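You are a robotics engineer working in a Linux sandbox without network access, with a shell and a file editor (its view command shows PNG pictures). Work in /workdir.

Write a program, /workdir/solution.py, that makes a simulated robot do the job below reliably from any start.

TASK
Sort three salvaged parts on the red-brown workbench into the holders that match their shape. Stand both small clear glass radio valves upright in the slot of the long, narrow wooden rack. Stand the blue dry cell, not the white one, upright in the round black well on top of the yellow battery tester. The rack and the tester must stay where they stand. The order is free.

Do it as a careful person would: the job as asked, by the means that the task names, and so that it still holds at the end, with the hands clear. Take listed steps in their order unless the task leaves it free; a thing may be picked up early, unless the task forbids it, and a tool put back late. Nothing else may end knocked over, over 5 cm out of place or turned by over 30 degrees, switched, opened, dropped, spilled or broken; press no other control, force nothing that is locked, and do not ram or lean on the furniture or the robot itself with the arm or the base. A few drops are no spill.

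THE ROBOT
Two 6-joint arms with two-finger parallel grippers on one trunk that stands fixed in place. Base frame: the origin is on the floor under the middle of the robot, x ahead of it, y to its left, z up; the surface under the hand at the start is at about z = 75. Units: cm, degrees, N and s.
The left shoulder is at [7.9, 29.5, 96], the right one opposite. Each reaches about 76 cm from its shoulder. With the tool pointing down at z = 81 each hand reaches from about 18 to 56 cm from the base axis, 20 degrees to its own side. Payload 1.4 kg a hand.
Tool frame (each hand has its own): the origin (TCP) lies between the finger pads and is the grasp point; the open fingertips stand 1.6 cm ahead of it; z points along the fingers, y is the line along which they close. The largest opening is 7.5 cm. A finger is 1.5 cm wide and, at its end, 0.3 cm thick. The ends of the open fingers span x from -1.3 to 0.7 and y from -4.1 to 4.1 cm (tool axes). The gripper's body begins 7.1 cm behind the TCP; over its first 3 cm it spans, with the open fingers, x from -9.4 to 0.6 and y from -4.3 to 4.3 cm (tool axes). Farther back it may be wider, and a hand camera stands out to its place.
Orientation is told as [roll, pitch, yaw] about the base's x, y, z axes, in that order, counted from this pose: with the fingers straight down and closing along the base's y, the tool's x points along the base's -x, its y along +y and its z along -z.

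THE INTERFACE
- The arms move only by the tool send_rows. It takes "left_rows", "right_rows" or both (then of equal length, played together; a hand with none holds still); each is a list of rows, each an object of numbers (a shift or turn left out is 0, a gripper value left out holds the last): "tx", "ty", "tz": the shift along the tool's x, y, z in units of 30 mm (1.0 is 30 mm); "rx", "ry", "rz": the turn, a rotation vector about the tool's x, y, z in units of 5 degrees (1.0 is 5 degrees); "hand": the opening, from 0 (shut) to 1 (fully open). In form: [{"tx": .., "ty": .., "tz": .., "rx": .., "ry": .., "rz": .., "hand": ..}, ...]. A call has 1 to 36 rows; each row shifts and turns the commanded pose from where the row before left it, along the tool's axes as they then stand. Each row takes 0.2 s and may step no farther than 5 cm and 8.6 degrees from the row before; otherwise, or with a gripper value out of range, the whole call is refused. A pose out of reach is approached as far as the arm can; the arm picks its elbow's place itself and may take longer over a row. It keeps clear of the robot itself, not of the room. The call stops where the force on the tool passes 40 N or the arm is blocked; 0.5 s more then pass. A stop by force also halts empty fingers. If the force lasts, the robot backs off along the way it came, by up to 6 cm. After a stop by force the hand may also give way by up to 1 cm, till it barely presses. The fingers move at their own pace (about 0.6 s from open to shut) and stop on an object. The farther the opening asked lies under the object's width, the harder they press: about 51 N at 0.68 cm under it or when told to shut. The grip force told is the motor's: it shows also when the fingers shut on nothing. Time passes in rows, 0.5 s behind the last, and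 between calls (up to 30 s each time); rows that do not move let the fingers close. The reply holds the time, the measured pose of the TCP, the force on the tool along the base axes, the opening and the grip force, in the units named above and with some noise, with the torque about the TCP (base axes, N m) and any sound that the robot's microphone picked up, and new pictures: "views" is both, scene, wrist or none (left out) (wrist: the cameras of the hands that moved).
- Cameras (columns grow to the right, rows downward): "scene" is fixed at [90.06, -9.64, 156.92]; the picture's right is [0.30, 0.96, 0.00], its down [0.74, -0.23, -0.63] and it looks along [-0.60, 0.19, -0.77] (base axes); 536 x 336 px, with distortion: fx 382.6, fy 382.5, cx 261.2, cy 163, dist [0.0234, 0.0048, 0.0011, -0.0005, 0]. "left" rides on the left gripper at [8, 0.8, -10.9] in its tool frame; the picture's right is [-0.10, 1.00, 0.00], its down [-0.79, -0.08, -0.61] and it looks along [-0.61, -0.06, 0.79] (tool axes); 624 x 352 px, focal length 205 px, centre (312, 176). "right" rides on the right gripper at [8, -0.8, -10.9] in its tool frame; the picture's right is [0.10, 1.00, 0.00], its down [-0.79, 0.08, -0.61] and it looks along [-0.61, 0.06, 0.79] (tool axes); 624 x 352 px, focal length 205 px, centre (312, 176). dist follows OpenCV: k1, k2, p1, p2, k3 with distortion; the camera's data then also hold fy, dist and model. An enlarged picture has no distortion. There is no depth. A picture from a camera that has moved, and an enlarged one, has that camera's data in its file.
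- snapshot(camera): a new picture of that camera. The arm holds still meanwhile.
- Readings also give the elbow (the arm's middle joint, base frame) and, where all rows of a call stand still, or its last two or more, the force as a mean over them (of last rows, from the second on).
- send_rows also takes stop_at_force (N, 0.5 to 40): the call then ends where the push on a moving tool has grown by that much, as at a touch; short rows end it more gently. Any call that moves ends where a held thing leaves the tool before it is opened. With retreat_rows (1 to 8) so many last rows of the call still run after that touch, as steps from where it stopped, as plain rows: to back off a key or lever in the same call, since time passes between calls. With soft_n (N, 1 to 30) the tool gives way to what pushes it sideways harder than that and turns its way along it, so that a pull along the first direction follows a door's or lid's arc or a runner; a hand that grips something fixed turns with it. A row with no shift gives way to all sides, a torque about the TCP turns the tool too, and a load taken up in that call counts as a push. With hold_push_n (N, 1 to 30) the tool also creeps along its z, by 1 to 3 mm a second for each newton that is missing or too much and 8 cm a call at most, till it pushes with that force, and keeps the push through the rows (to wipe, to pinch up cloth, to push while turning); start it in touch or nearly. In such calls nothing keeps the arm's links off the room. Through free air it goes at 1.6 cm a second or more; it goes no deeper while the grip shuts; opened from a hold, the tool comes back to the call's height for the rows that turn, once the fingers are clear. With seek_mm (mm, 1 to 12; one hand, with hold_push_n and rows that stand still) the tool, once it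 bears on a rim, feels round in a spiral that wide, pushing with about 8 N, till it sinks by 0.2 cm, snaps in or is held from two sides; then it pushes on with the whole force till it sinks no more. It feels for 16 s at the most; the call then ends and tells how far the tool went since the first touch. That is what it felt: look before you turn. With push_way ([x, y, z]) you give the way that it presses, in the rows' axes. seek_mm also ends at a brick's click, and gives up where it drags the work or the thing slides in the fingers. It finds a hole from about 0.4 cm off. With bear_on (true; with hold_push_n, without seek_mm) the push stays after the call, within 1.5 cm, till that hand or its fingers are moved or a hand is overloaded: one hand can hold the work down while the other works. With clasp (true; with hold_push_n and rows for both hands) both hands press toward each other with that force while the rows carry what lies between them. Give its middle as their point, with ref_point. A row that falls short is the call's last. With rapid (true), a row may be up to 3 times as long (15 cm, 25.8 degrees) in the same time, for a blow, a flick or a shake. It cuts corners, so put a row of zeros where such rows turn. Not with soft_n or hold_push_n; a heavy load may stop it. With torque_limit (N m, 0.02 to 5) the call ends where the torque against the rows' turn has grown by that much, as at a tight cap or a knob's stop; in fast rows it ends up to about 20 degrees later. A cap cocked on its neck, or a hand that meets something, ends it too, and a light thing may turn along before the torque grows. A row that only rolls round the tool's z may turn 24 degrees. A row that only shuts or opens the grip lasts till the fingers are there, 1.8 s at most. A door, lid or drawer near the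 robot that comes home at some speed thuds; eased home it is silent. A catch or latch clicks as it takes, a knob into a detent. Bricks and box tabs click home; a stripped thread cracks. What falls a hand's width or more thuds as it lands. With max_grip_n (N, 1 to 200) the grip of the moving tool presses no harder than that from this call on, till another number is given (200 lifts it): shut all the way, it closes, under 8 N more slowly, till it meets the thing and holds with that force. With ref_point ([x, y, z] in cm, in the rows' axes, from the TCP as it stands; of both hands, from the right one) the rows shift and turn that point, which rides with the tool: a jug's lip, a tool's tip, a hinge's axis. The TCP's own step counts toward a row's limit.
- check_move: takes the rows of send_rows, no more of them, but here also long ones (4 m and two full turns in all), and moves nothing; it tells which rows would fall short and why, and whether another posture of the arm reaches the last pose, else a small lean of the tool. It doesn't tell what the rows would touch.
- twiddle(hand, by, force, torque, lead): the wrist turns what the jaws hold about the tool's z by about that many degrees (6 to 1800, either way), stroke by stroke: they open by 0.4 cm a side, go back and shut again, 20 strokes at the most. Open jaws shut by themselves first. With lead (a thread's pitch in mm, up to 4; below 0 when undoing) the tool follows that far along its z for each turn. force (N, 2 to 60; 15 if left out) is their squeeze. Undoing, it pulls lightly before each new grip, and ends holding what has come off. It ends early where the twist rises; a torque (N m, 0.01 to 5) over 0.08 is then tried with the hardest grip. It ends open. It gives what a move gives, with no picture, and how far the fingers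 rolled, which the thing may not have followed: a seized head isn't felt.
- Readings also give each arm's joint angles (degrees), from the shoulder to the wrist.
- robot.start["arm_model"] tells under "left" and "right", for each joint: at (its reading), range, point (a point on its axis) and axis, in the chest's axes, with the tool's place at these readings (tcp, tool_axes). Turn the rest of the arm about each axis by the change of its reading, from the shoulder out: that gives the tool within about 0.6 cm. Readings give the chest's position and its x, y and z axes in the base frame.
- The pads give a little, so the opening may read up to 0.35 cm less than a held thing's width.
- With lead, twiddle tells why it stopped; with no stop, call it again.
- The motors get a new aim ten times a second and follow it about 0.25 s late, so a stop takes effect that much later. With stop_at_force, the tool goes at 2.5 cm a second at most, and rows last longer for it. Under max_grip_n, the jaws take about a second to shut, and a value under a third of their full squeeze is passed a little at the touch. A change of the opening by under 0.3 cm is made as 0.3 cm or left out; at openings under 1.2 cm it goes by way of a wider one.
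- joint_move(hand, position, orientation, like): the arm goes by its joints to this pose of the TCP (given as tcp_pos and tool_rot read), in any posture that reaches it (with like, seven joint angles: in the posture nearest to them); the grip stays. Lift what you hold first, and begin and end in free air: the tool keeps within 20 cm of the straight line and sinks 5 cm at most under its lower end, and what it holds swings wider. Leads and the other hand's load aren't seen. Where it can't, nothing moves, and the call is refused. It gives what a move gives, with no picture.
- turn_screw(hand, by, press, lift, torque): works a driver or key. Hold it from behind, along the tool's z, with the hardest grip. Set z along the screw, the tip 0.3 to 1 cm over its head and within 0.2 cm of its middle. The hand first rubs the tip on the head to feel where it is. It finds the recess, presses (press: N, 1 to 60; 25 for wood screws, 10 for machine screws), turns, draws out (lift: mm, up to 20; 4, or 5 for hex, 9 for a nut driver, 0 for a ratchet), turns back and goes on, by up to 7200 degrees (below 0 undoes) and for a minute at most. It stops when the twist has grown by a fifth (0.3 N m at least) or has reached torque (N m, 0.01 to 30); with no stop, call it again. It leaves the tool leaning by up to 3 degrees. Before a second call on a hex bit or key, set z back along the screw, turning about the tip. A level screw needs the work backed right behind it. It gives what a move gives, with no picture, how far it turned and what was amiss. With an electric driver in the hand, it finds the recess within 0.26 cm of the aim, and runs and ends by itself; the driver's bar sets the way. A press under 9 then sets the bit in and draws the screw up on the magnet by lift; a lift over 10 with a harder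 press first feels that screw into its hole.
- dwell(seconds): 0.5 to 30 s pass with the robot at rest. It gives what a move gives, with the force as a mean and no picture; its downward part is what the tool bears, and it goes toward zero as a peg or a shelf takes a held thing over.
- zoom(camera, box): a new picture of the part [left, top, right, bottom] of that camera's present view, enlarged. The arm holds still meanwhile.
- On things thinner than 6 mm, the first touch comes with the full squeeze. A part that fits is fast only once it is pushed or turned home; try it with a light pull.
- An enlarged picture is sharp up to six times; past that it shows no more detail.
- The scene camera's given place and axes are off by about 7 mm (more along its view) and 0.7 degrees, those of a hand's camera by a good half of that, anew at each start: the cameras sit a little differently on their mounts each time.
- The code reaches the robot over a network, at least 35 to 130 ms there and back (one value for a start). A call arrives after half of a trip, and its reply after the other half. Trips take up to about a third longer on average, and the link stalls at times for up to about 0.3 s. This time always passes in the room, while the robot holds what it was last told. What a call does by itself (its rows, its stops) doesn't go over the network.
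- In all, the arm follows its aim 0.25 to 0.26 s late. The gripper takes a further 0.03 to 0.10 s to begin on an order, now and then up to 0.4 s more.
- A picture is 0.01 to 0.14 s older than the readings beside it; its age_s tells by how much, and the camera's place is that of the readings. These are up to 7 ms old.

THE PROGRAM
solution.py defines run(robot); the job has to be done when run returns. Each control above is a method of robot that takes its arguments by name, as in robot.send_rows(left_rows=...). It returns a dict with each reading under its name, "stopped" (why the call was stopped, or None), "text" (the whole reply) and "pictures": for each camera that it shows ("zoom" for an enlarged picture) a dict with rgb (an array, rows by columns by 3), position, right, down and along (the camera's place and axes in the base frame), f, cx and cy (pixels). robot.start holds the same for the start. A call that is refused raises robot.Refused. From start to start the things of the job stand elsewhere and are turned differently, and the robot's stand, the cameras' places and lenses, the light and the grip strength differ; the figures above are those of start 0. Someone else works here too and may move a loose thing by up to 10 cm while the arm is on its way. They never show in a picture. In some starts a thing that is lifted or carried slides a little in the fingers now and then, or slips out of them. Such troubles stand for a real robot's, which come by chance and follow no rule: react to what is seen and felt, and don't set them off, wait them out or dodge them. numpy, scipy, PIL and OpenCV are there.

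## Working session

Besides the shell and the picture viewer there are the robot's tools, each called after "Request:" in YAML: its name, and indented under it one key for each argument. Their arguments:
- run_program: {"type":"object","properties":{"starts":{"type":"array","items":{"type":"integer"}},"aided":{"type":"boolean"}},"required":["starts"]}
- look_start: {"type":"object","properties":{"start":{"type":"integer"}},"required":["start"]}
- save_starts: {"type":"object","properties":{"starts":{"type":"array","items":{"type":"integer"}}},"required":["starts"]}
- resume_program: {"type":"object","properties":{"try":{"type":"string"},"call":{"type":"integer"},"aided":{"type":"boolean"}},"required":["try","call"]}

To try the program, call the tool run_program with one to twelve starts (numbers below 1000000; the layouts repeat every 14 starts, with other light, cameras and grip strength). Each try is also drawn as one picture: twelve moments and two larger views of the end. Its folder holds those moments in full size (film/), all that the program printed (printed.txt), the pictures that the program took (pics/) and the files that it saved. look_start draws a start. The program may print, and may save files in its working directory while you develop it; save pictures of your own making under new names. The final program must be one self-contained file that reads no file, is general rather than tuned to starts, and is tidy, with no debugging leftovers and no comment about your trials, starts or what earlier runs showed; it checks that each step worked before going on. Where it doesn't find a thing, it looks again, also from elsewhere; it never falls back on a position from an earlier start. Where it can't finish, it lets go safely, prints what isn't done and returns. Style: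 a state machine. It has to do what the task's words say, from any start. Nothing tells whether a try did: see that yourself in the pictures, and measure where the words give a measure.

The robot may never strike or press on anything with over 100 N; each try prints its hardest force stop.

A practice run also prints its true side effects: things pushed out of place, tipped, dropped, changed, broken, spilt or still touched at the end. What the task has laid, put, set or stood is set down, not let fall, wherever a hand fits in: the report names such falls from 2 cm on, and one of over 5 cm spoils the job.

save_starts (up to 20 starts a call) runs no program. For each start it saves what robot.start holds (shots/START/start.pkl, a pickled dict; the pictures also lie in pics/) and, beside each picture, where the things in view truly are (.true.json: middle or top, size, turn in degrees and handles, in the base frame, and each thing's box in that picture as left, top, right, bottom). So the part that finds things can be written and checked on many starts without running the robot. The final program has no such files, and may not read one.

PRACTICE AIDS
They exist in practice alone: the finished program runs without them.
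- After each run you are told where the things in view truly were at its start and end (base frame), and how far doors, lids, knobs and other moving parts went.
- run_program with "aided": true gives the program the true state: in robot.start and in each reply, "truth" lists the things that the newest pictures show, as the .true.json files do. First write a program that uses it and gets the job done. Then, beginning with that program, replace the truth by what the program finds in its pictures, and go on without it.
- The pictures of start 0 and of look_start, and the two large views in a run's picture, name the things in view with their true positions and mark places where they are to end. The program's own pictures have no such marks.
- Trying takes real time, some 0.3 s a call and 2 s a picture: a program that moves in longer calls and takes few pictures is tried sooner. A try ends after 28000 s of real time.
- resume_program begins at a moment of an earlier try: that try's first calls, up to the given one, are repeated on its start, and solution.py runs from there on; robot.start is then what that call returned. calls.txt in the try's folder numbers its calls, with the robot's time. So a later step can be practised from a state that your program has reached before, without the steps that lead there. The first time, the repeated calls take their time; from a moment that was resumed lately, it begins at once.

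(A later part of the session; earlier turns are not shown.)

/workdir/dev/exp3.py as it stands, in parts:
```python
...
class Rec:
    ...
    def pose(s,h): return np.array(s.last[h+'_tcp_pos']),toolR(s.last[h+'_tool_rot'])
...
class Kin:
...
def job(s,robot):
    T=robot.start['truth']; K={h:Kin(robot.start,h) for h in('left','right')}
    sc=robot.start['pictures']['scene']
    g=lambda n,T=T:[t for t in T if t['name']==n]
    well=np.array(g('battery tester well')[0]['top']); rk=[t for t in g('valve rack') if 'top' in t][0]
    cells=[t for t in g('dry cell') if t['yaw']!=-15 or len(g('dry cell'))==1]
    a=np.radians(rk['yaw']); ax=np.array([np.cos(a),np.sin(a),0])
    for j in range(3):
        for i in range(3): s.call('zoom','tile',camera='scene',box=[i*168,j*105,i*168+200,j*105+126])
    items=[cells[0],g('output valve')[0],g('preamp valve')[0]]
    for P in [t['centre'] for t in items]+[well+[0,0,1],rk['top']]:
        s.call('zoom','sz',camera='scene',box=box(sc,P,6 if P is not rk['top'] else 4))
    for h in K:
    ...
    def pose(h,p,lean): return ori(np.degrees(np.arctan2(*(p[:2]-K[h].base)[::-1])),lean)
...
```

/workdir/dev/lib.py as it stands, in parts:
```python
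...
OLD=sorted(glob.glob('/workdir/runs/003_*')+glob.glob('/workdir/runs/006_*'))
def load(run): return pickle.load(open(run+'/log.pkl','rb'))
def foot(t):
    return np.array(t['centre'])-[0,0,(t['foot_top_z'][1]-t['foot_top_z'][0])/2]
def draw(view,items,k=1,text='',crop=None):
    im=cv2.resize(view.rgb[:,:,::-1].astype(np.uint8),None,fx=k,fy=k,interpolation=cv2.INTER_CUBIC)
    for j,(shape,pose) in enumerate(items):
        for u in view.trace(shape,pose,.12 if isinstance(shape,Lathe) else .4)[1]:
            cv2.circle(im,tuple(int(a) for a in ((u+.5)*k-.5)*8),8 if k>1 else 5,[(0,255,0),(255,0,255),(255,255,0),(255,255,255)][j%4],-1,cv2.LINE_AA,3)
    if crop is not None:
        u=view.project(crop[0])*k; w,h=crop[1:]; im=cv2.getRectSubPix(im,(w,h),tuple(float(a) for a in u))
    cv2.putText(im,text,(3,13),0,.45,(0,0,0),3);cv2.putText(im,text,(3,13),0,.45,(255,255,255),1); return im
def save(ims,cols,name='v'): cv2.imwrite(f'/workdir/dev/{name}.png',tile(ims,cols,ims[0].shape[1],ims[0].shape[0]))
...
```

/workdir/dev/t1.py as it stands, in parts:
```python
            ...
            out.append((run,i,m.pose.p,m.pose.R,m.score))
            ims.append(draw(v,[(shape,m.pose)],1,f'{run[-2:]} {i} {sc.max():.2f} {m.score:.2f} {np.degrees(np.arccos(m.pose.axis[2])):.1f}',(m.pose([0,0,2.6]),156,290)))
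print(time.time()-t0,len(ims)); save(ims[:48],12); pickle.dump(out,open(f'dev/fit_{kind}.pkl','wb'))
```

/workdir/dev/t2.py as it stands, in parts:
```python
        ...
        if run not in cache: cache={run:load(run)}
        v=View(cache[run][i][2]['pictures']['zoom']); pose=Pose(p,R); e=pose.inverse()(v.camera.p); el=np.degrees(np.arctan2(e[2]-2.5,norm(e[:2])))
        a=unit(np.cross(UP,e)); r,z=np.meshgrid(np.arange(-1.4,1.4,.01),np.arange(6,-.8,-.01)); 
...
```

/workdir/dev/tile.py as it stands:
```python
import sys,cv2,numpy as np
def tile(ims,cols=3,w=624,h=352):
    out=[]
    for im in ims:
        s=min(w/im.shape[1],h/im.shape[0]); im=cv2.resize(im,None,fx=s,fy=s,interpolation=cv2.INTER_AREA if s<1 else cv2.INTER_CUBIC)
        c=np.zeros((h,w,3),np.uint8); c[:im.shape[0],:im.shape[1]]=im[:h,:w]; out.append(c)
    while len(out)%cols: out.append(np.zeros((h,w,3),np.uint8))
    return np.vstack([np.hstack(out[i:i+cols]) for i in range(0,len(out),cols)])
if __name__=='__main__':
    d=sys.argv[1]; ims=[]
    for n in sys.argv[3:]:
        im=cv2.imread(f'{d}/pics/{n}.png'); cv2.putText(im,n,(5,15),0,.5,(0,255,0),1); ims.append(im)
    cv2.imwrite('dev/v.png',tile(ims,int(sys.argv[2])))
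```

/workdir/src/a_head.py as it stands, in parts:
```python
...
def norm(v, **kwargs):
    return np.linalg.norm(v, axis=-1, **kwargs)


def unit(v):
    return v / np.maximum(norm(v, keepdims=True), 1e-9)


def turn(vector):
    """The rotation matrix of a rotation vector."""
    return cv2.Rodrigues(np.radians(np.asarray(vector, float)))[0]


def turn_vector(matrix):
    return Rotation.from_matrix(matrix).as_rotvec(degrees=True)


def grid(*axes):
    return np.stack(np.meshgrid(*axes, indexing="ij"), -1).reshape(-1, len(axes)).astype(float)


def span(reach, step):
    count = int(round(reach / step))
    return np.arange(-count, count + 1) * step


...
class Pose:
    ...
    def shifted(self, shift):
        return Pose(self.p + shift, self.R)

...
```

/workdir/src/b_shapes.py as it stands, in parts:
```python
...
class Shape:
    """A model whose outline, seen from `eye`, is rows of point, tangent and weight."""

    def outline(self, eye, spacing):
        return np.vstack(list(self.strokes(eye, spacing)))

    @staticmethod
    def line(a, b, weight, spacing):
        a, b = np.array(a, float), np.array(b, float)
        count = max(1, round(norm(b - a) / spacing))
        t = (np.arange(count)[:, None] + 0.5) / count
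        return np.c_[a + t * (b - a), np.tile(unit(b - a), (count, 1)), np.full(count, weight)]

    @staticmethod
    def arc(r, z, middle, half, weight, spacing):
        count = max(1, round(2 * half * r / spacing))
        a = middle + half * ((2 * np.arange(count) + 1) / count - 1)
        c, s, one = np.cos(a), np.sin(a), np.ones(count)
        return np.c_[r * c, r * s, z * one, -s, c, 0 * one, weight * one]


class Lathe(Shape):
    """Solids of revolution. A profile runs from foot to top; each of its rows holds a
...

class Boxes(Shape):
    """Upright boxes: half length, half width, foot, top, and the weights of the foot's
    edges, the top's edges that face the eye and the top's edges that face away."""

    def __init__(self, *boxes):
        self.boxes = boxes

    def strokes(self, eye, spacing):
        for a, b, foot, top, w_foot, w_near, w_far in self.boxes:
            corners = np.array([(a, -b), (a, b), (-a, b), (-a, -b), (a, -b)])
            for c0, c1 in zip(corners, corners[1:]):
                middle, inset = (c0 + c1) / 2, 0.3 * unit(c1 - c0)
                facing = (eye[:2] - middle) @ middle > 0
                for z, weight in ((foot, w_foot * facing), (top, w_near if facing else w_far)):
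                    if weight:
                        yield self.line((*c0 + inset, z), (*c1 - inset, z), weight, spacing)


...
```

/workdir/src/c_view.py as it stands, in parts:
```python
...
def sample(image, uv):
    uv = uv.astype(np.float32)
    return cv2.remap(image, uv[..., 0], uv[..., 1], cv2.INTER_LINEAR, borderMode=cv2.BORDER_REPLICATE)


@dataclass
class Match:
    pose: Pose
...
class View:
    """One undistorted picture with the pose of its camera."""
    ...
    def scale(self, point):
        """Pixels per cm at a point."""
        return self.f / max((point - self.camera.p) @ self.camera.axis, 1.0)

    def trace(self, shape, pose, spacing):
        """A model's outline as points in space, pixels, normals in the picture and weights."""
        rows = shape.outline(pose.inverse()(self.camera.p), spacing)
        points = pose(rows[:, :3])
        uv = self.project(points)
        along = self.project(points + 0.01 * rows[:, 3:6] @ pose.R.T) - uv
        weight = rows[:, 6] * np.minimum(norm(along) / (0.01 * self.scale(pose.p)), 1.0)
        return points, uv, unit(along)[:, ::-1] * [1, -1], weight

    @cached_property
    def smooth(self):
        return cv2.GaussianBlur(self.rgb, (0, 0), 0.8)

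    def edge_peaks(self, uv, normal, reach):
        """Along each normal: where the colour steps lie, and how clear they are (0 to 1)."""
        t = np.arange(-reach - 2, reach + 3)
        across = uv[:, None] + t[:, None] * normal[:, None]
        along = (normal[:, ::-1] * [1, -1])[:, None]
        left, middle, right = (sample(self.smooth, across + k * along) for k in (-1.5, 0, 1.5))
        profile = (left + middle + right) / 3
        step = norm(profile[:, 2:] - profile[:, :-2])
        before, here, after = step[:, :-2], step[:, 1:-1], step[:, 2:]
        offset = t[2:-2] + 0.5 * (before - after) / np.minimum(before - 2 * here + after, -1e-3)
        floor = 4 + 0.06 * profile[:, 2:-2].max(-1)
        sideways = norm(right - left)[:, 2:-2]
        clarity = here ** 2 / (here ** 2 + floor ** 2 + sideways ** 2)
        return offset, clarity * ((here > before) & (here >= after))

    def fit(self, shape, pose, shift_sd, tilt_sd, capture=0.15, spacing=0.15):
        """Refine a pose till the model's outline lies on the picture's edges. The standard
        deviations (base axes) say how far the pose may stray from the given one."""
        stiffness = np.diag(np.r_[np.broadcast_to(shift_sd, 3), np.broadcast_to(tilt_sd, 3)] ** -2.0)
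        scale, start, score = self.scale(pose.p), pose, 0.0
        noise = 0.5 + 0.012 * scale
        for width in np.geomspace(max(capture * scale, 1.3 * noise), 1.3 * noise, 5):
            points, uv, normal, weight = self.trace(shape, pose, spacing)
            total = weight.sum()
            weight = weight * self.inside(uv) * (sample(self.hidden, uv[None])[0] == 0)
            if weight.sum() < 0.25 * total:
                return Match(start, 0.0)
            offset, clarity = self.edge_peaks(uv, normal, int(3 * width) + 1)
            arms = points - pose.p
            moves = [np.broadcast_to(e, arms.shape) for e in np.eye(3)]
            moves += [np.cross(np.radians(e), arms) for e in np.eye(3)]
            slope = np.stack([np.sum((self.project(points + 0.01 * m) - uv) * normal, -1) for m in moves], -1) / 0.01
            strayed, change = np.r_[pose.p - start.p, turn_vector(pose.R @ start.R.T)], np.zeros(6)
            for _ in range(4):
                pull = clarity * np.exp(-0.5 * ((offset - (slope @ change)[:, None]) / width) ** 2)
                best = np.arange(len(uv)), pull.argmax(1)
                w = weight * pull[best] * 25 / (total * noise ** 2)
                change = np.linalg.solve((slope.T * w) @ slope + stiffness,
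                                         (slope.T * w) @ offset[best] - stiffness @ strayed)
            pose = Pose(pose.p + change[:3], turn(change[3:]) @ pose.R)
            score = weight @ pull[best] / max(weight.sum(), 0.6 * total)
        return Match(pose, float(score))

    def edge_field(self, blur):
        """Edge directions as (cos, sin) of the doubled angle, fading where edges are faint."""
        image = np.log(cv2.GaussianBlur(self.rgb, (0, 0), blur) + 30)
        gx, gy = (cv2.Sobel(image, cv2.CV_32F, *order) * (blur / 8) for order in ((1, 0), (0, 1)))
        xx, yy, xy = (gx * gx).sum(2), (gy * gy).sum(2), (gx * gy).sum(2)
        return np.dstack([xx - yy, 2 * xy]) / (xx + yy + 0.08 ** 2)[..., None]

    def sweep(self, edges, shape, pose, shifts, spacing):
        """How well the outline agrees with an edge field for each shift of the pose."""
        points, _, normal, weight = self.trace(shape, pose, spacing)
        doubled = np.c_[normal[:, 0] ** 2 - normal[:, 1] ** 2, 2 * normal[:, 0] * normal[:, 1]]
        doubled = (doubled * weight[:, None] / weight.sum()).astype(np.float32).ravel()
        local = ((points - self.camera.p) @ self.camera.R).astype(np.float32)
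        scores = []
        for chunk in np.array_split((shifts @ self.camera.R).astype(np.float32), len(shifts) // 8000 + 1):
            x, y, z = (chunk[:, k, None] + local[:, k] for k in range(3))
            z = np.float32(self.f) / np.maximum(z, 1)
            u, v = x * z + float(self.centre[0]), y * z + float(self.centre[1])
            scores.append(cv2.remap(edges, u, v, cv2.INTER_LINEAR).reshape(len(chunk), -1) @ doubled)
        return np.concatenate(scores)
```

View /workdir/dev/v.png

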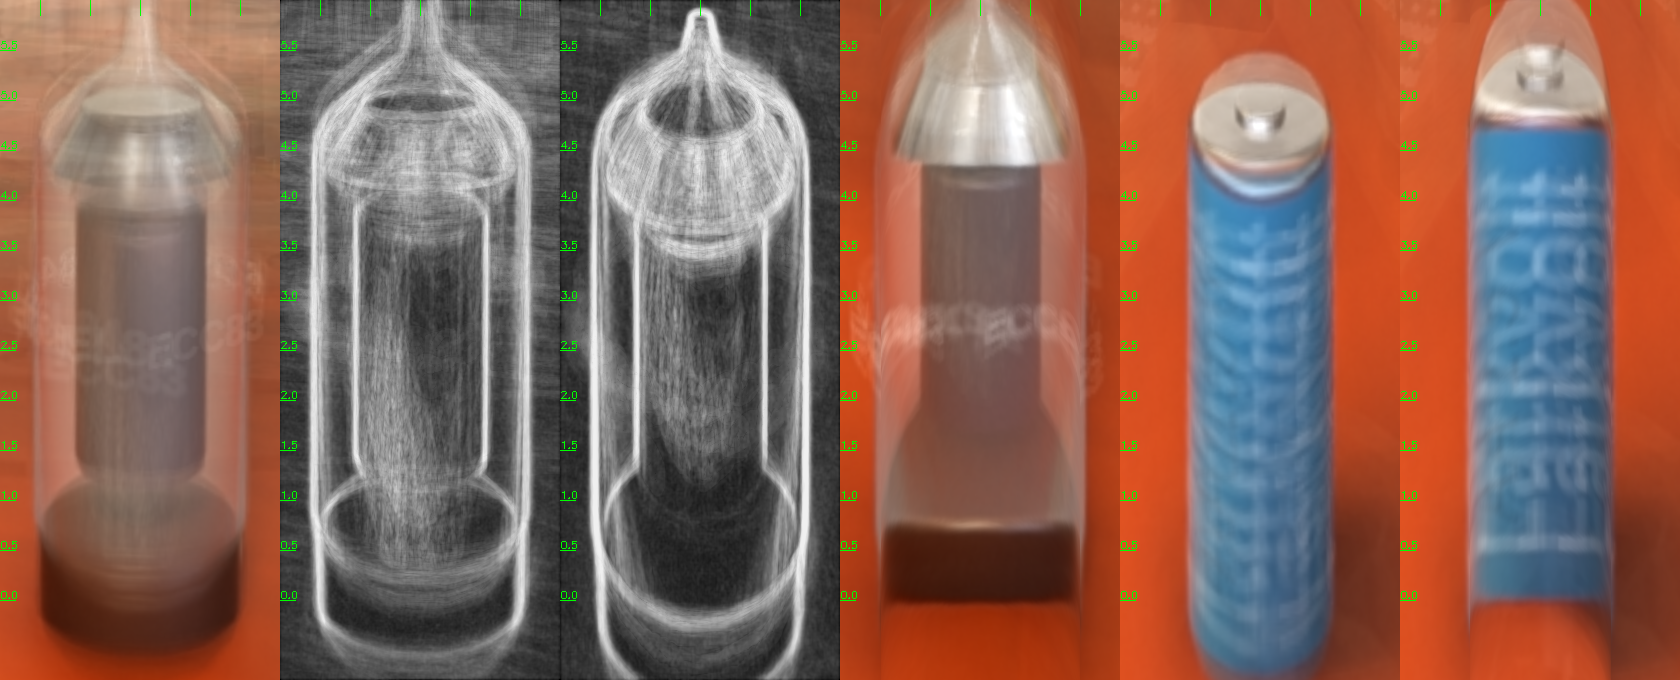

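```bash
cd /workdir && cat > dev/t3.py <<'E'
# gather fits for holders
from lib import *
W=[];K=[];ims=[]
for run in OLD:
    L=load(run); T=L[0][2]['truth']
    for i,(tag,k,r) in enumerate(L):
        if tag=='over_cell_z':
            v=View(r['pictures']['zoom']); T=L[i-1][2]['truth']; t=[t for t in T if t['name']=='battery tester well']
            if not t: continue
            p=np.array(t[0]['top']); E=v.edge_field(.08*v.scale(p)/1.5)
            d=unit(p+[0,0,1]-v.camera.p); a=unit(np.cross(d,UP)); b=np.cross(a,d)
            S=grid(span(3,.1),span(3,.1),span(3,.5))@np.array([a,b,d]); sc=v.sweep(E,WELL_SHAPE,Pose(p),S,.35)
            m=v.fit(WELL_SHAPE,Pose(p+S[sc.argmax()]),3,3); W.append((run,i,m.pose.p,m.pose.R,m.score))
            if len(W)%3==0: ims.append(draw(v,[(WELL_SHAPE,m.pose)],1,f'{run[-2:]} {i} {sc.max():.2f} {m.score:.2f}',(m.pose([0,0,1]),234,200)))
save(ims[:8],8,'m0'); ims=[]
for run in OLD:
    L=load(run)
    for i,(tag,k,r) in enumerate(L):
        if tag=='over_valve_w':
            v=View(r['pictures'][k['camera']]); t=[t for t in r['truth'] if t['name']=='valve rack' and 'centre' in t]
            if not t: continue
            P=Pose(foot(t[0]),turn([0,0,t[0]['yaw']])); p=P.p; E=v.edge_field(1.5)
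            d=unit(p+[0,0,1]-v.camera.p); a=unit(np.cross(d,UP)); b=np.cross(a,d)
            S=grid(span(3,.15),span(3,.15),span(3,.5))@np.array([a,b,d]); best=[]
            for yaw in(-4,-2,0,2,4):
                Q=Pose(p,turn([0,0,yaw])@P.R); sc=v.sweep(E,RACK_SHAPE,Q,S,1); best.append((sc.max(),v.fit(RACK_SHAPE,Q.shifted(S[sc.argmax()]),3,3,.3,.4)))
            s,m=max(best,key=lambda b:b[1].score); K.append((run,i,m.pose.p,m.pose.R,m.score))
            if len(K)%4==0: ims.append(draw(v,[(RACK_SHAPE,m.pose)],1,f'{run[-2:]} {i} {s:.2f} {m.score:.2f}',(m.pose([0,0,1])-[0,0,0],468,220)))
save(ims[:12],4,'m1')
cv2.imwrite('dev/v.png',np.vstack([cv2.imread('dev/m0.png'),cv2.imread('dev/m1.png')]))
pickle.dump(W,open('dev/fit_well.pkl','wb'));pickle.dump(K,open('dev/fit_rack.pkl','wb')); print(np.array([w[4] for w in W]),np.array([w[4] for w in K]))
E
python3 dev/t3.py
```

```text
[0.69 0.67 0.6  0.69 0.61 0.59 0.66 0.6  0.69 0.6  0.69 0.61 0.7  0.69 0.67 0.61 0.68 0.61 0.62 0.61 0.   0.   0.69 0.61 0.57 0.56 0.69 0.62 0.68 0.62] [0.73 0.69 0.7  0.67 0.62 0.61 0.61 0.66 0.62 0.72 0.72 0.59 0.62 0.58 0.68 0.61 0.68 0.61 0.73 0.62 0.68 0.68 0.64 0.58 0.66 0.67 0.65 0.63 0.69 0.66 0.71 0.66 0.64 0.67 0.67 0.69 0.63 0.72 0.57
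 0.47 0.68 0.71 0.56 0.64 0.65 0.56 0.69 0.68 0.71 0.72 0.68 0.64 0.65 0.74 0.78 0.76 0.69 0.72]
```

View /workdir/dev/v.png

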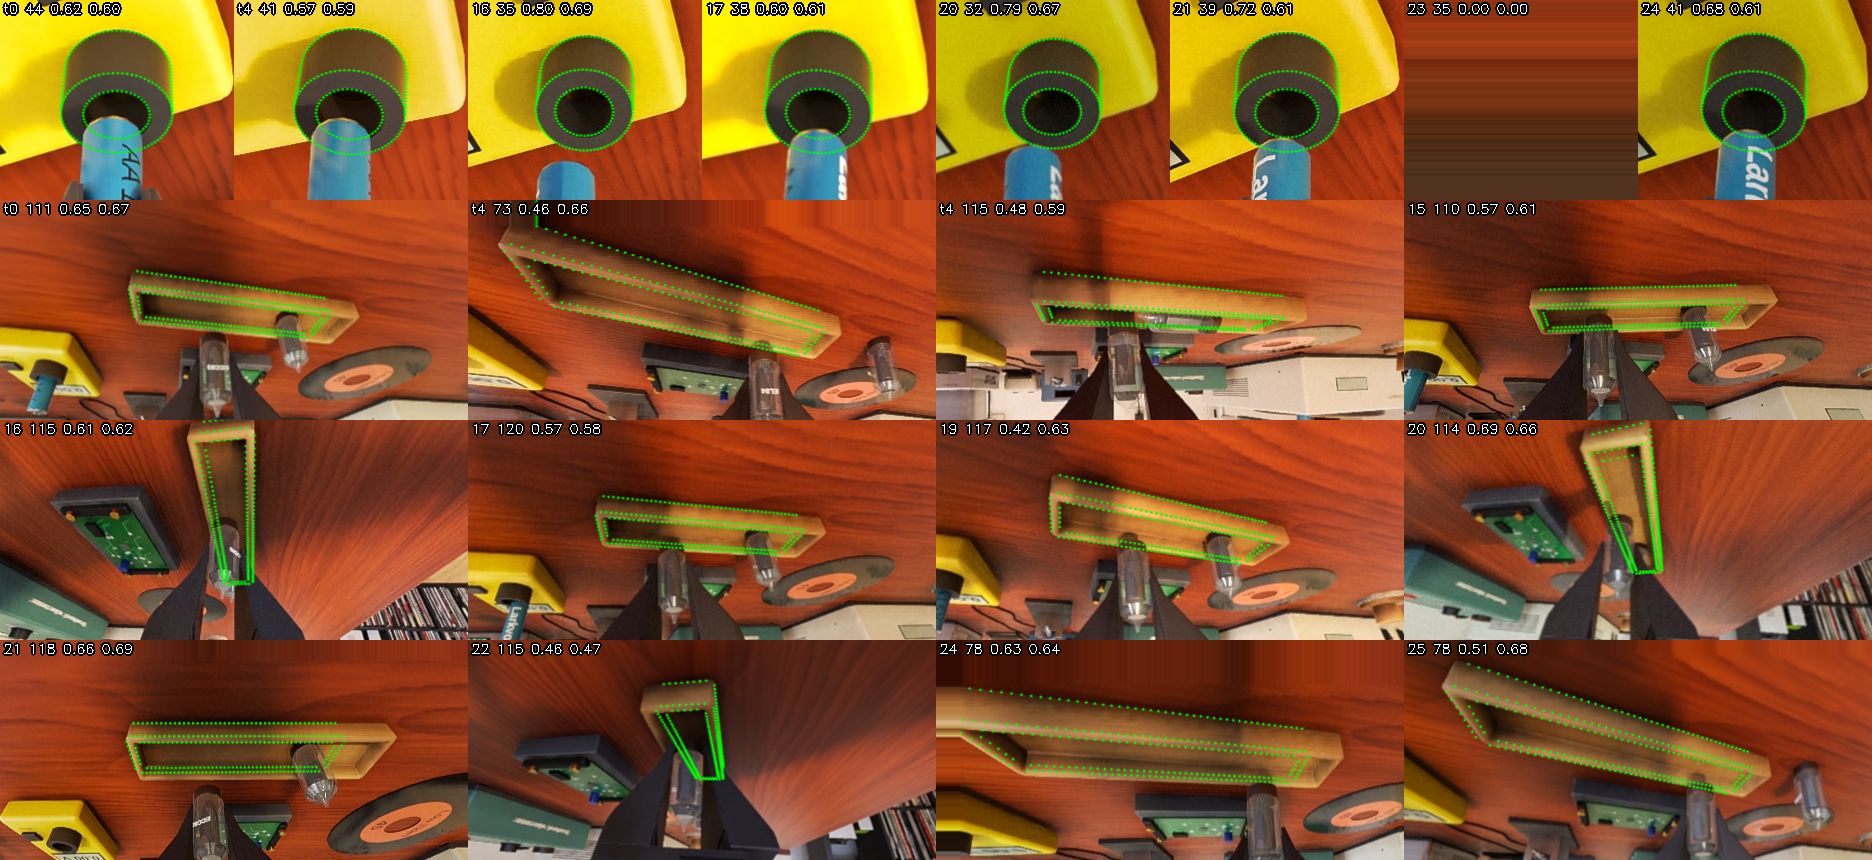

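```bash
cd /workdir && cat > dev/t4.py <<'E'
from lib import *
ims=[]
for run in OLD[:6]:
    L=load(run); T=L[0][2]['truth']; t=[t for t in T if t['name']=='valve rack' and 'centre' in t][0]; print(t['size'],end=' ')
    r=[r for tag,k,r in L if tag=='sz'][-1]; v=View(r['pictures']['zoom']); P=Pose(foot(t),turn([0,0,t['yaw']]))
    S=np.c_[grid(span(3,.1),span(3,.1)),np.zeros(61*61)]; sc=v.sweep(v.edge_field(1.2),RACK_SHAPE,P,S,.5); m=v.fit(RACK_SHAPE,P.shifted(S[sc.argmax()]),[2,2,.5],[.5,.5,2],.2,.4)
    ims.append(draw(v,[(RACK_SHAPE,m.pose)],2,f'{run[-2:]} {sc.max():.2f} {m.score:.2f} {m.pose.p-P.p}',(m.pose([0,0,1]),620,500)))
save(ims,3)
K=pickle.load(open('dev/fit_rack.pkl','rb'))
for run,i,p,R,s in K[:12]:
    L=load(run); t=[t for t in L[i][2]['truth'] if t['name']=='valve rack' and 'centre' in t][0]; print(p-foot(t),turn_vector(R@turn([0,0,-t['yaw']])))
E
python3 dev/t4.py
```

```text
[19.0, 4.0, 1.8] [19.0, 4.0, 1.8] [19.0, 4.0, 1.8] [19.0, 4.0, 1.8] [19.0, 4.0, 1.8] Traceback (most recent call last):
  File "/workdir/dev/t4.py", line 4, in <module>
    L=load(run); T=L[0][2]['truth']; t=[t for t in T if t['name']=='valve rack' and 'centre' in t][0]; print(t['size'],end=' ')
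                                       ~~~~~~~~~~~~~~~~~~~~~~~~~~~~~~~~~~~~~~~~~~~~~~~~~~~~~~~~~~~^^^
IndexError: list index out of range
```

View /workdir/dev/v.png

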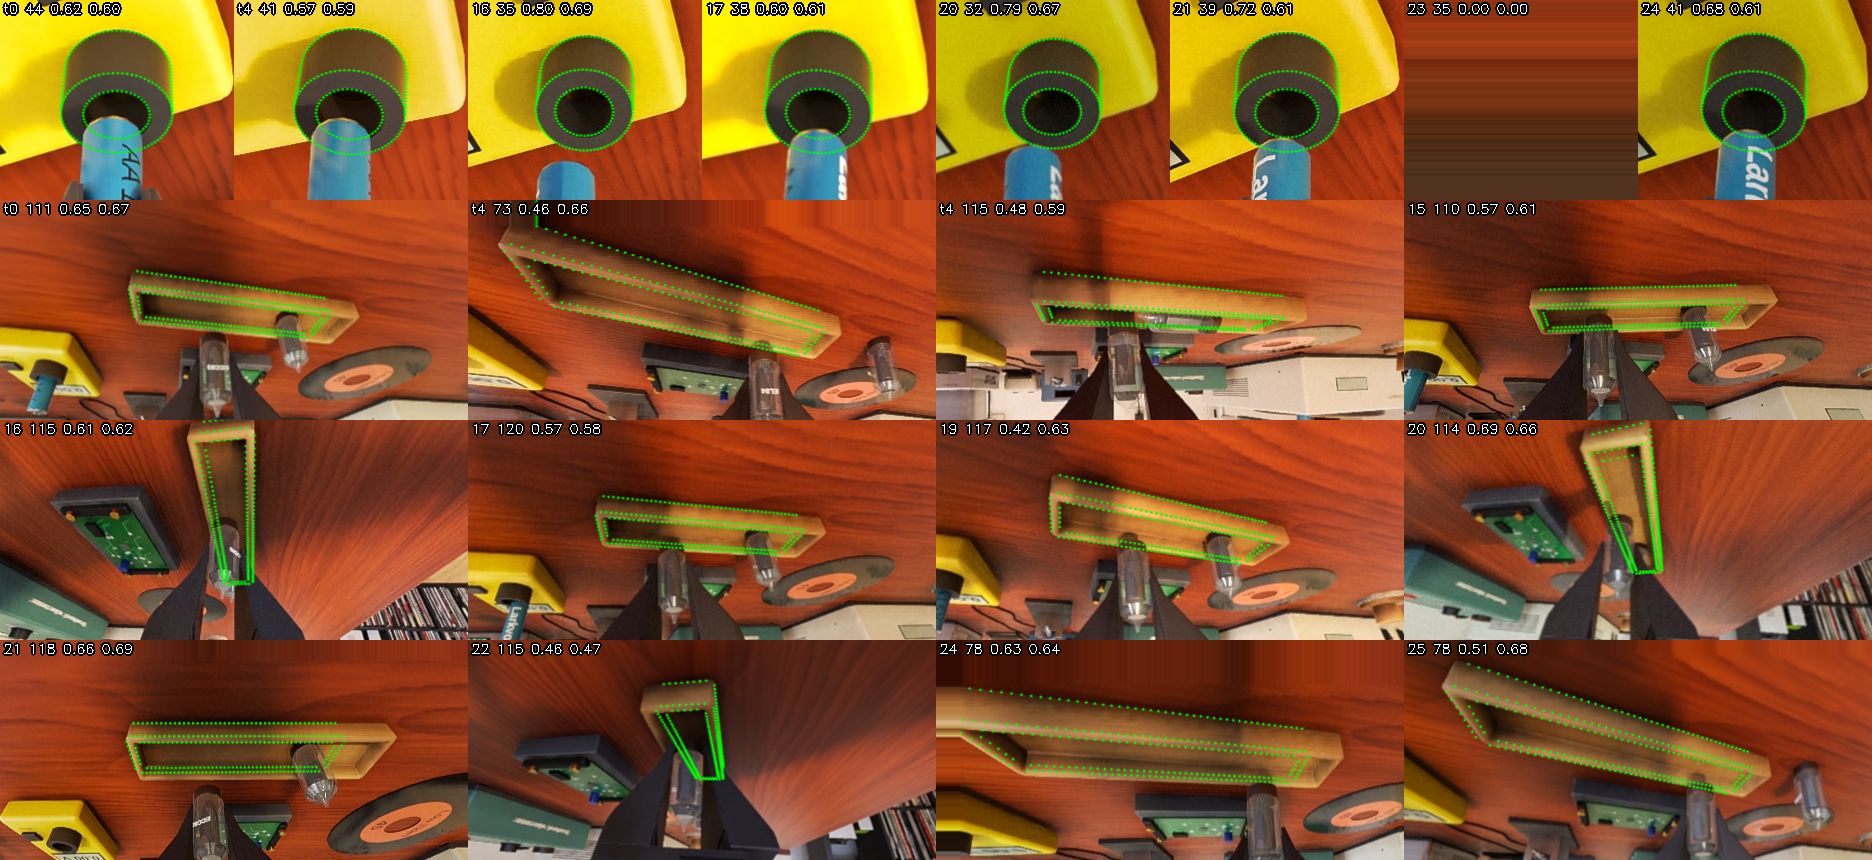

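```bash
cd /workdir && cat >> dev/lib.py <<'E'
def things(L,name,key='centre'):
    for tag,k,r in L:
        c=[t for t in r.get('truth',[]) if t['name']==name and key in t]
        if c: return c
E
sed -i "s/t=\[t for t in T if t\['name'\]=='valve rack' and 'centre' in t\]\[0\]; print/t=things(L,'valve rack')[0]; print/" dev/t4.py; python3 dev/t4.py
```

```text
[19.0, 4.0, 1.8] [19.0, 4.0, 1.8] [19.0, 4.0, 1.8] [19.0, 4.0, 1.8] [19.0, 4.0, 1.8] [19.0, 4.0, 1.8] [ 0.36 -2.98 -1.78] [-0.68 -2.85 -2.94]
[ 0.49 -2.96 -1.56] [-0.98 -2.86 -2.99]
[ 0.45 -2.02 -0.49] [-3.73 -6.53 -2.3 ]
[ 1.26 -2.9  -1.58] [-2.01 -2.95 -3.06]
[ 1.25 -2.86 -1.51] [-2.19 -2.68 -3.24]
[ 1.18 -2.79 -1.28] [-1.94 -3.06 -2.94]
[ 0.73 -3.08 -1.3 ] [-0.15 -2.57 -2.76]
[ 0.64 -2.15 -0.25] [-2.65 -6.76 -1.74]
[ 0.59 -3.16 -1.02] [-0.12 -2.86 -2.54]
[ 1.14 -2.38  0.72] [-2.92 -6.41 -1.85]
[ 1.31 -1.98  0.68] [-2.55 -6.61 -1.  ]
[ 1.11 -2.06  0.75] [ 1.14 -2.65 -1.33]
```

View /workdir/dev/v.png

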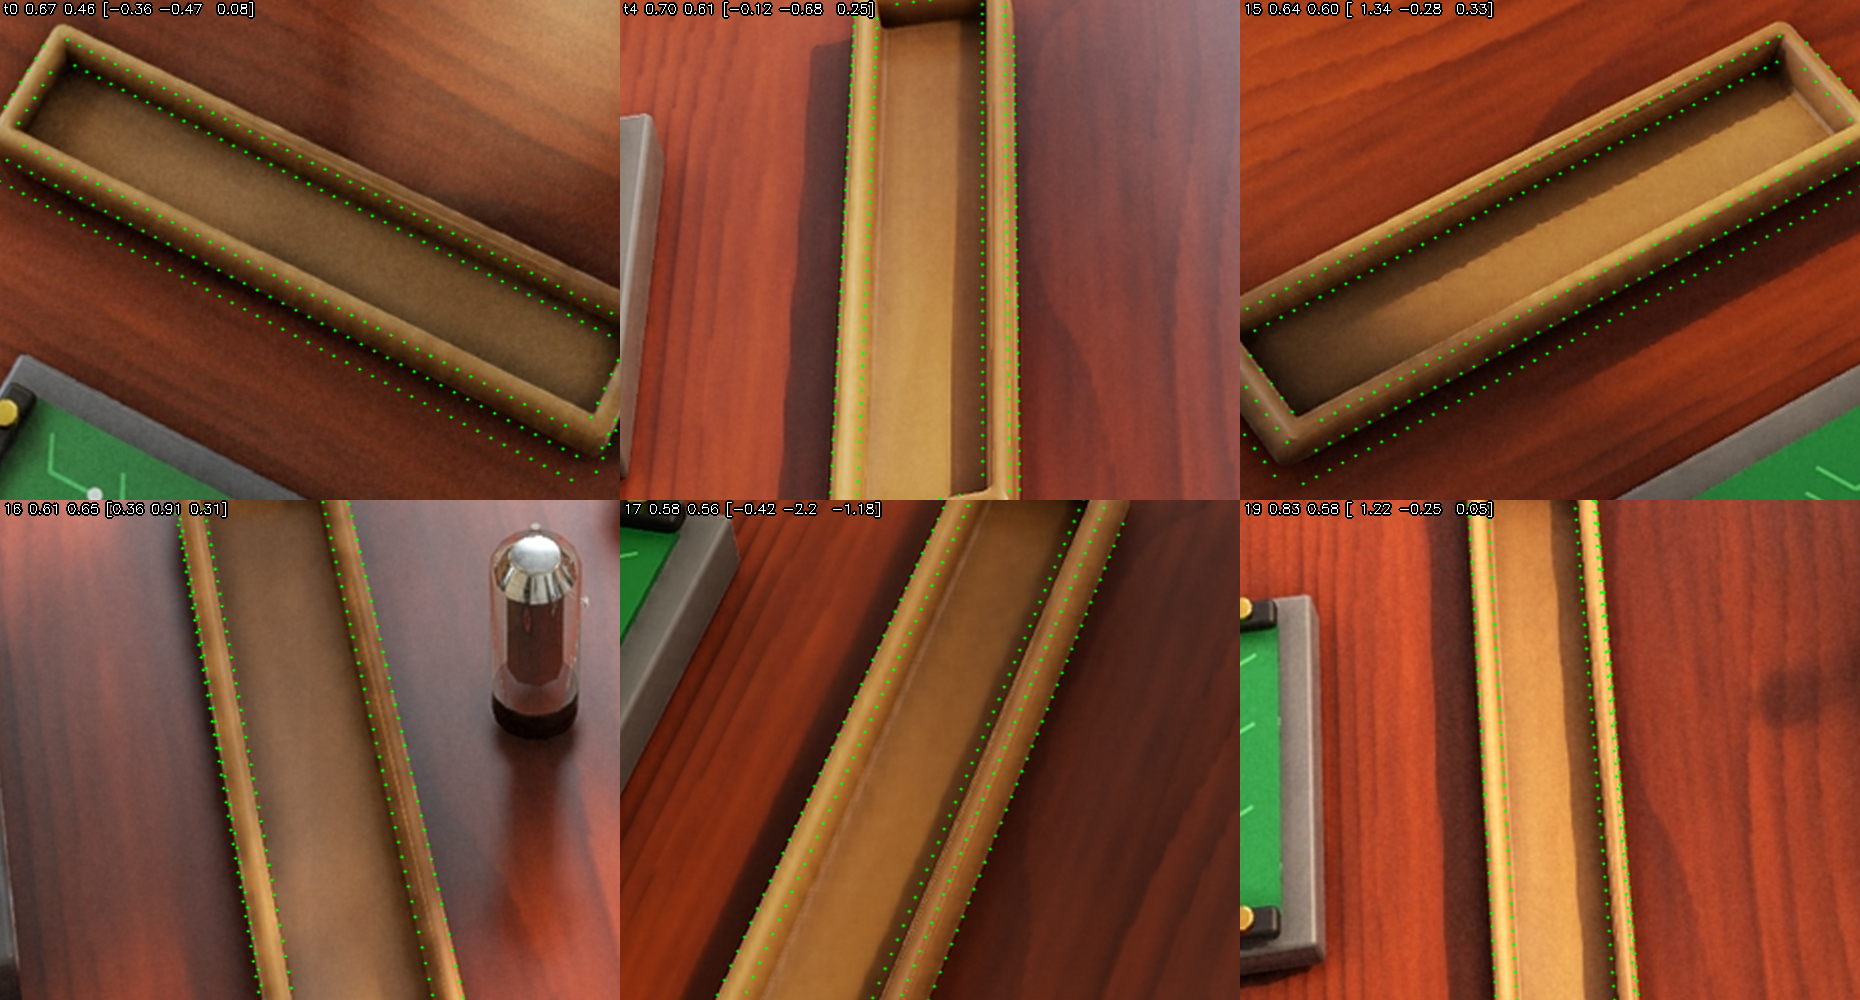

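```bash
cd /workdir && cat > dev/t5.py <<'E'
from lib import *
ims=[]
def tan(rgb):
    r,g,b=np.moveaxis(cv2.GaussianBlur(rgb,(0,0),.8),-1,0); return (g-b-.37*(r-b))/(r+25)
for run in OLD[::1]:
    L=load(run)
    i=[i for i,(tag,k,r) in enumerate(L) if tag=='over_valve_w']
    r=[r for tag,k,r in L if tag=='sz'][-1]; P=[r['pictures']['zoom']]
    if i: P.append(list(L[i[-1]][2]['pictures'].values())[0])
    else: P=P*2
    for p in P:
        v=View(p); t=np.clip(128+tan(v.rgb)*700,0,255).astype(np.uint8)
        ims.append(cv2.resize(np.dstack([t]*3),(268,160),interpolation=cv2.INTER_AREA))
save(ims,7)
E
python3 dev/t5.py && echo ok
```

```text
ok
```

View /workdir/dev/v.png

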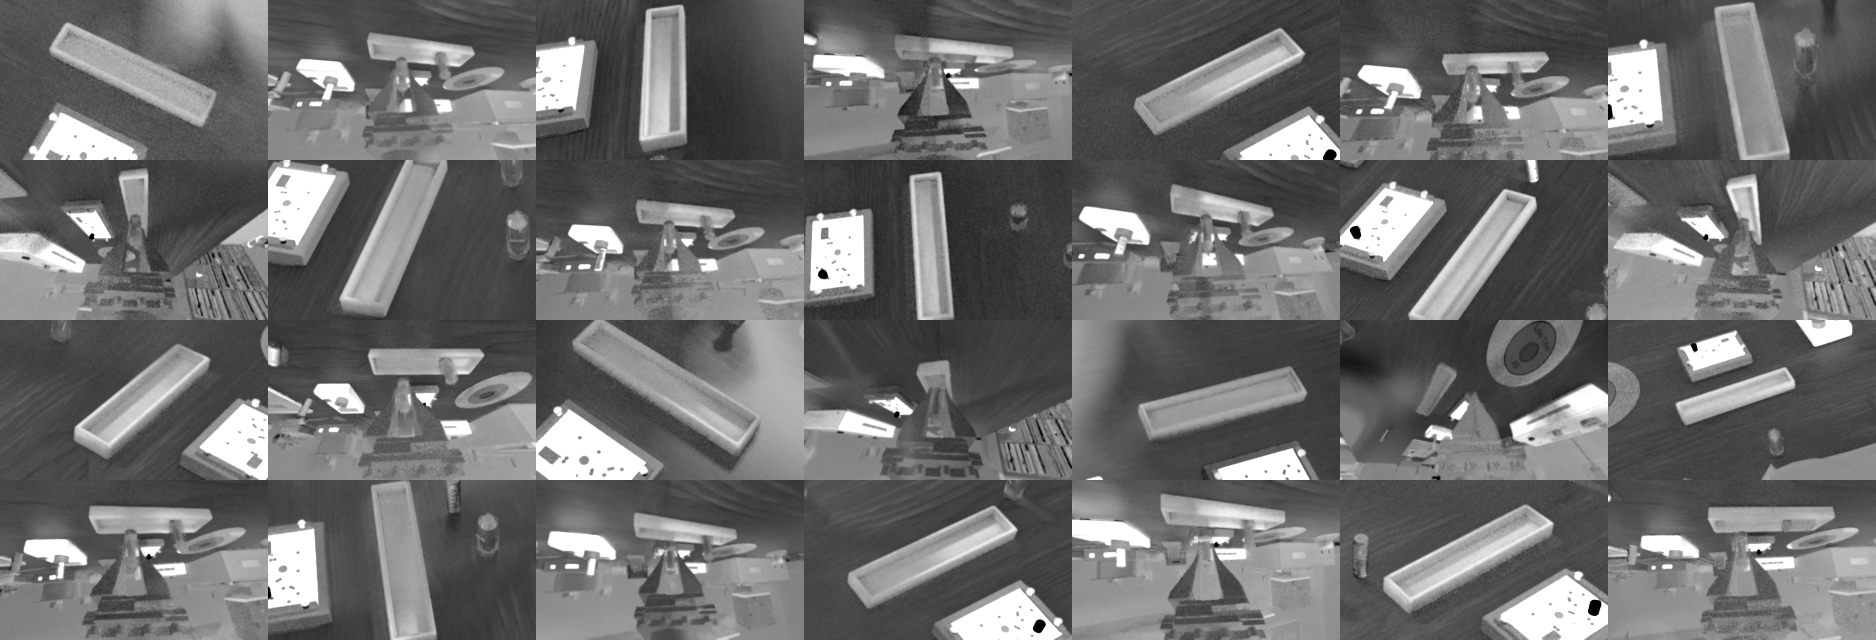

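```bash
cd /workdir && python3 - <<'E'
s=open('src/b_shapes.py').read()
a=s.index('class Boxes'); 
s=s[:a]+'''class Block(Shape):
    """A wooden box with rounded edges, of which only the silhouette is used."""

    signed = True

    def __init__(self, size, rounding):
        self.half, self.rounding = np.array(size) / 2, rounding

    def tone(self, rgb):
        """Higher on tan wood than on the red-brown top, in shade as in glare."""
        r, g, b = np.moveaxis(rgb, -1, 0)
        return (150 * np.minimum((g - b - 0.37 * (r - b)) / (r + 25), 0.12))[..., None]

    def strokes(self, eye, spacing):
        centre, core, axes = self.half[2] * UP, self.half - self.rounding, np.eye(3)
        for i, first, second in product(range(3), (-1, 1), (-1, 1)):
            j, k = (i + 1) % 3, (i + 2) % 3
            middle = centre + first * core[j] * axes[j] + second * core[k] * axes[k]
            if ((eye - middle)[j] * first > 0) != ((eye - middle)[k] * second > 0):
                out = unit(np.cross(axes[i], eye - middle))
                sense = np.sign(out @ (middle - centre))
                middle, arm = middle + sense * self.rounding * out, sense * core[i] * axes[i]
                yield self.line(middle - arm, middle + arm, 1.0 if i == 0 else 2.5, spacing)


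VALVE_SHAPE = Lathe(
    [(0.98, 0.0, 1.5, 1.5), (0.98, 0.72, 1.0, 0), (0, 0.72)],
    [(1.04, 0.9, 0, 0.8), (1.04, 4.4, 0, 0.6), (0.9, 4.75)],
    [(0.63, 1.6, 0, 0.6), (0.63, 3.6)],
    [(0.9, 4.22, 1.0, 0), (0.58, 4.85, 0.7, 0), (0, 4.85)])
CELL_SHAPE = Lathe([(0.7, 0.0, 1.5, 1.0), (0.7, 4.7, 1.0, 0), (0.68, 4.8)], [(0.68, 4.8, 1.0, 0), (0, 4.8)])
WELL_SHAPE = Lathe([(1.5, 0.0, 1.0, 1.0), (1.5, 1.6, 1.0, 0), (0.9, 1.6, 1.0, 0), (0, 1.6)])
RACK_SHAPE = Block((19.0, 4.0, 1.8), 0.3)
'''
s=s.replace('''    """A model whose outline, seen from `eye`, is rows of point, tangent and weight."""
''','''    """A model whose outline, seen from `eye`, is rows of point, tangent and weight.
    It is matched to the picture's `tone`; if `signed`, that is higher inside the outline."""

    signed = False

    def tone(self, rgb):
        return rgb
''')
open('src/b_shapes.py','w').write(s)
s=open('src/c_view.py').read()
s=s.replace('''    @cached_property
    def smooth(self):
        return cv2.GaussianBlur(self.rgb, (0, 0), 0.8)

    def edge_peaks(self, uv, normal, reach):''','''    @cache_per_view
    def toned(self, shape, blur):
        return shape.tone(cv2.GaussianBlur(self.rgb, (0, 0), blur))

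    def edge_peaks(self, shape, uv, normal, reach):''')
s=s.replace("(sample(self.smooth, across + k * along) for k in (-1.5, 0, 1.5))","(np.atleast_3d(sample(self.toned(shape, 0.8), across + k * along)) for k in (-1.5, 0, 1.5))")
s=s.replace("""        step = norm(profile[:, 2:] - profile[:, :-2])
""","""        step = profile[:, 2:] - profile[:, :-2]
        step = np.maximum(step[..., 0], 0) if shape.signed else norm(step)
""")
s=s.replace("self.edge_peaks(uv,","self.edge_peaks(shape, uv,")
a=s.index('    def edge_field'); b=s.index('        local = ((points')
s=s[:a]+'''    @cache_per_view
    def edge_field(self, shape, blur):
        """Edge normals that fade where edges are faint; of doubled angle unless signed."""
        image = self.toned(shape, blur)
        image = image / 80 if shape.signed else np.log(image + 30)
        gx, gy = (np.atleast_3d(cv2.Sobel(image, cv2.CV_32F, *d)) * (blur / 8) for d in ((1, 0), (0, 1)))
        xx, yy, xy = (gx * gx).sum(2), (gy * gy).sum(2), (gx * gy).sum(2)
        power = (xx + yy + 0.07 ** 2)[..., None]
        return np.dstack([gx, gy]) / np.sqrt(power) if shape.signed else np.dstack([xx - yy, 2 * xy]) / power

    def sweep(self, shape, pose, shifts, step):
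        """How well the outline lies on edges for each shift of the pose, shifts `step` apart."""
        edges = self.edge_field(shape, max(0.8, round(step * self.scale(pose.p)) / 2))
        points, _, normal, weight = self.trace(shape, pose, 3 * step)
        if not shape.signed:
            normal = np.c_[normal[:, 0] ** 2 - normal[:, 1] ** 2, 2 * normal[:, 0] * normal[:, 1]]
        wanted = (normal * weight[:, None] / weight.sum()).astype(np.float32).ravel()
'''+s[b:].replace('@ doubled','@ wanted')
s=s.replace('''@dataclass
class Match''','''def cache_per_view(method):
    def cached(view, *key):
        if (method, key) not in view.cache:
            view.cache[method, key] = method(view, *key)
        return view.cache[method, key]
    return cached


@dataclass
class Match''').replace("np.uint8)\n\n    def project","np.uint8)\n        self.cache = {}\n\n    def project")
s+='''
    def seek(self, shape, pose, reach, turns=((0, 0, 0),), shift_sd=3.0, tilt_sd=3.0):
        """Find a model within `reach` of a pose in all directions, trying each of the turns."""
        sight = unit(pose.p - self.camera.p)
        across = unit(np.cross(sight, self.camera.R[:, 1]))
        step = shape.grain
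        shifts = grid(span(reach, step), span(reach, step), span(reach, 4 * step))
        shifts = shifts @ np.array([across, np.cross(across, sight), sight])
        starts = []
        for vector in turns:
            turned = Pose(pose.p, turn(vector) @ pose.R)
            scores = self.sweep(shape, turned, shifts, step)
            starts.append(Match(turned.shifted(shifts[scores.argmax()]), scores.max()))
        starts = sorted(starts, key=lambda m: -m.score)[:3]
        fits = [self.fit(shape, start.pose, shift_sd, tilt_sd, 1.5 * step) for start in starts]
        return max(fits, key=lambda m: m.score)
'''
s=s.replace("capture=0.15, spacing=0.15):","capture=0.15):").replace("self.trace(shape, pose, spacing)\n            total","self.trace(shape, pose, 1.3 * shape.grain)\n            total")
open('src/c_view.py','w').write(s)
s=open('src/b_shapes.py').read()
s=s.replace("    signed = False\n","    signed = False\n    grain = 0.1\n").replace("    signed = True\n","    signed = True\n    grain = 0.25\n")
open('src/b_shapes.py','w').write(s)
E
cat > dev/t3.py <<'E'
from lib import *
K=[];ims=[]
for run in OLD:
    if run.endswith('23'): continue
    L=load(run)
    for i,(tag,k,r) in enumerate(L):
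        if tag in('over_valve_w','in_valve_w'):
            v=View(r['pictures'][k['camera']]); t=[t for t in r['truth'] if t['name']=='valve rack' and 'centre' in t]
            if not t: continue
            P=Pose(foot(t[0]),turn([0,0,t[0]['yaw']]))
            m=v.seek(RACK_SHAPE,P,3,grid([0],[0],[-4,0,4])); K.append((run,i,m.pose.p,m.pose.R,m.score))
            if len(K)%5==0: ims.append(draw(v,[(RACK_SHAPE,m.pose)],1,f'{run[-2:]} {i} {m.score:.2f} {m.pose.p-P.p}',(m.pose([0,0,1])-[0,0,0],468,220)))
save(ims[:16],4)
pickle.dump(K,open('dev/fit_rack.pkl','wb')); print(np.array([w[4] for w in K]))
E
python3 dev/t3.py
```

```text
[0.74 0.72 0.72 0.71 0.74 0.74 0.72 0.7  0.8  0.74 0.71 0.68 0.76 0.76 0.61 0.53 0.76 0.68 0.67 0.61 0.73 0.72 0.7  0.65 0.62 0.61 0.58 0.59 0.57 0.72 0.71 0.68 0.72 0.71 0.67 0.8  0.75 0.66 0.76
 0.73 0.72 0.65 0.64 0.62 0.66 0.62 0.59 0.6  0.76 0.77 0.72 0.75 0.77 0.68 0.85 0.84 0.78 0.49 0.44 0.45 0.8  0.79 0.79 0.74 0.71 0.69 0.76 0.68 0.65 0.77 0.76 0.55 0.83 0.84 0.67 0.8  0.76 0.57
 0.7  0.69 0.64 0.81 0.75 0.65]
```

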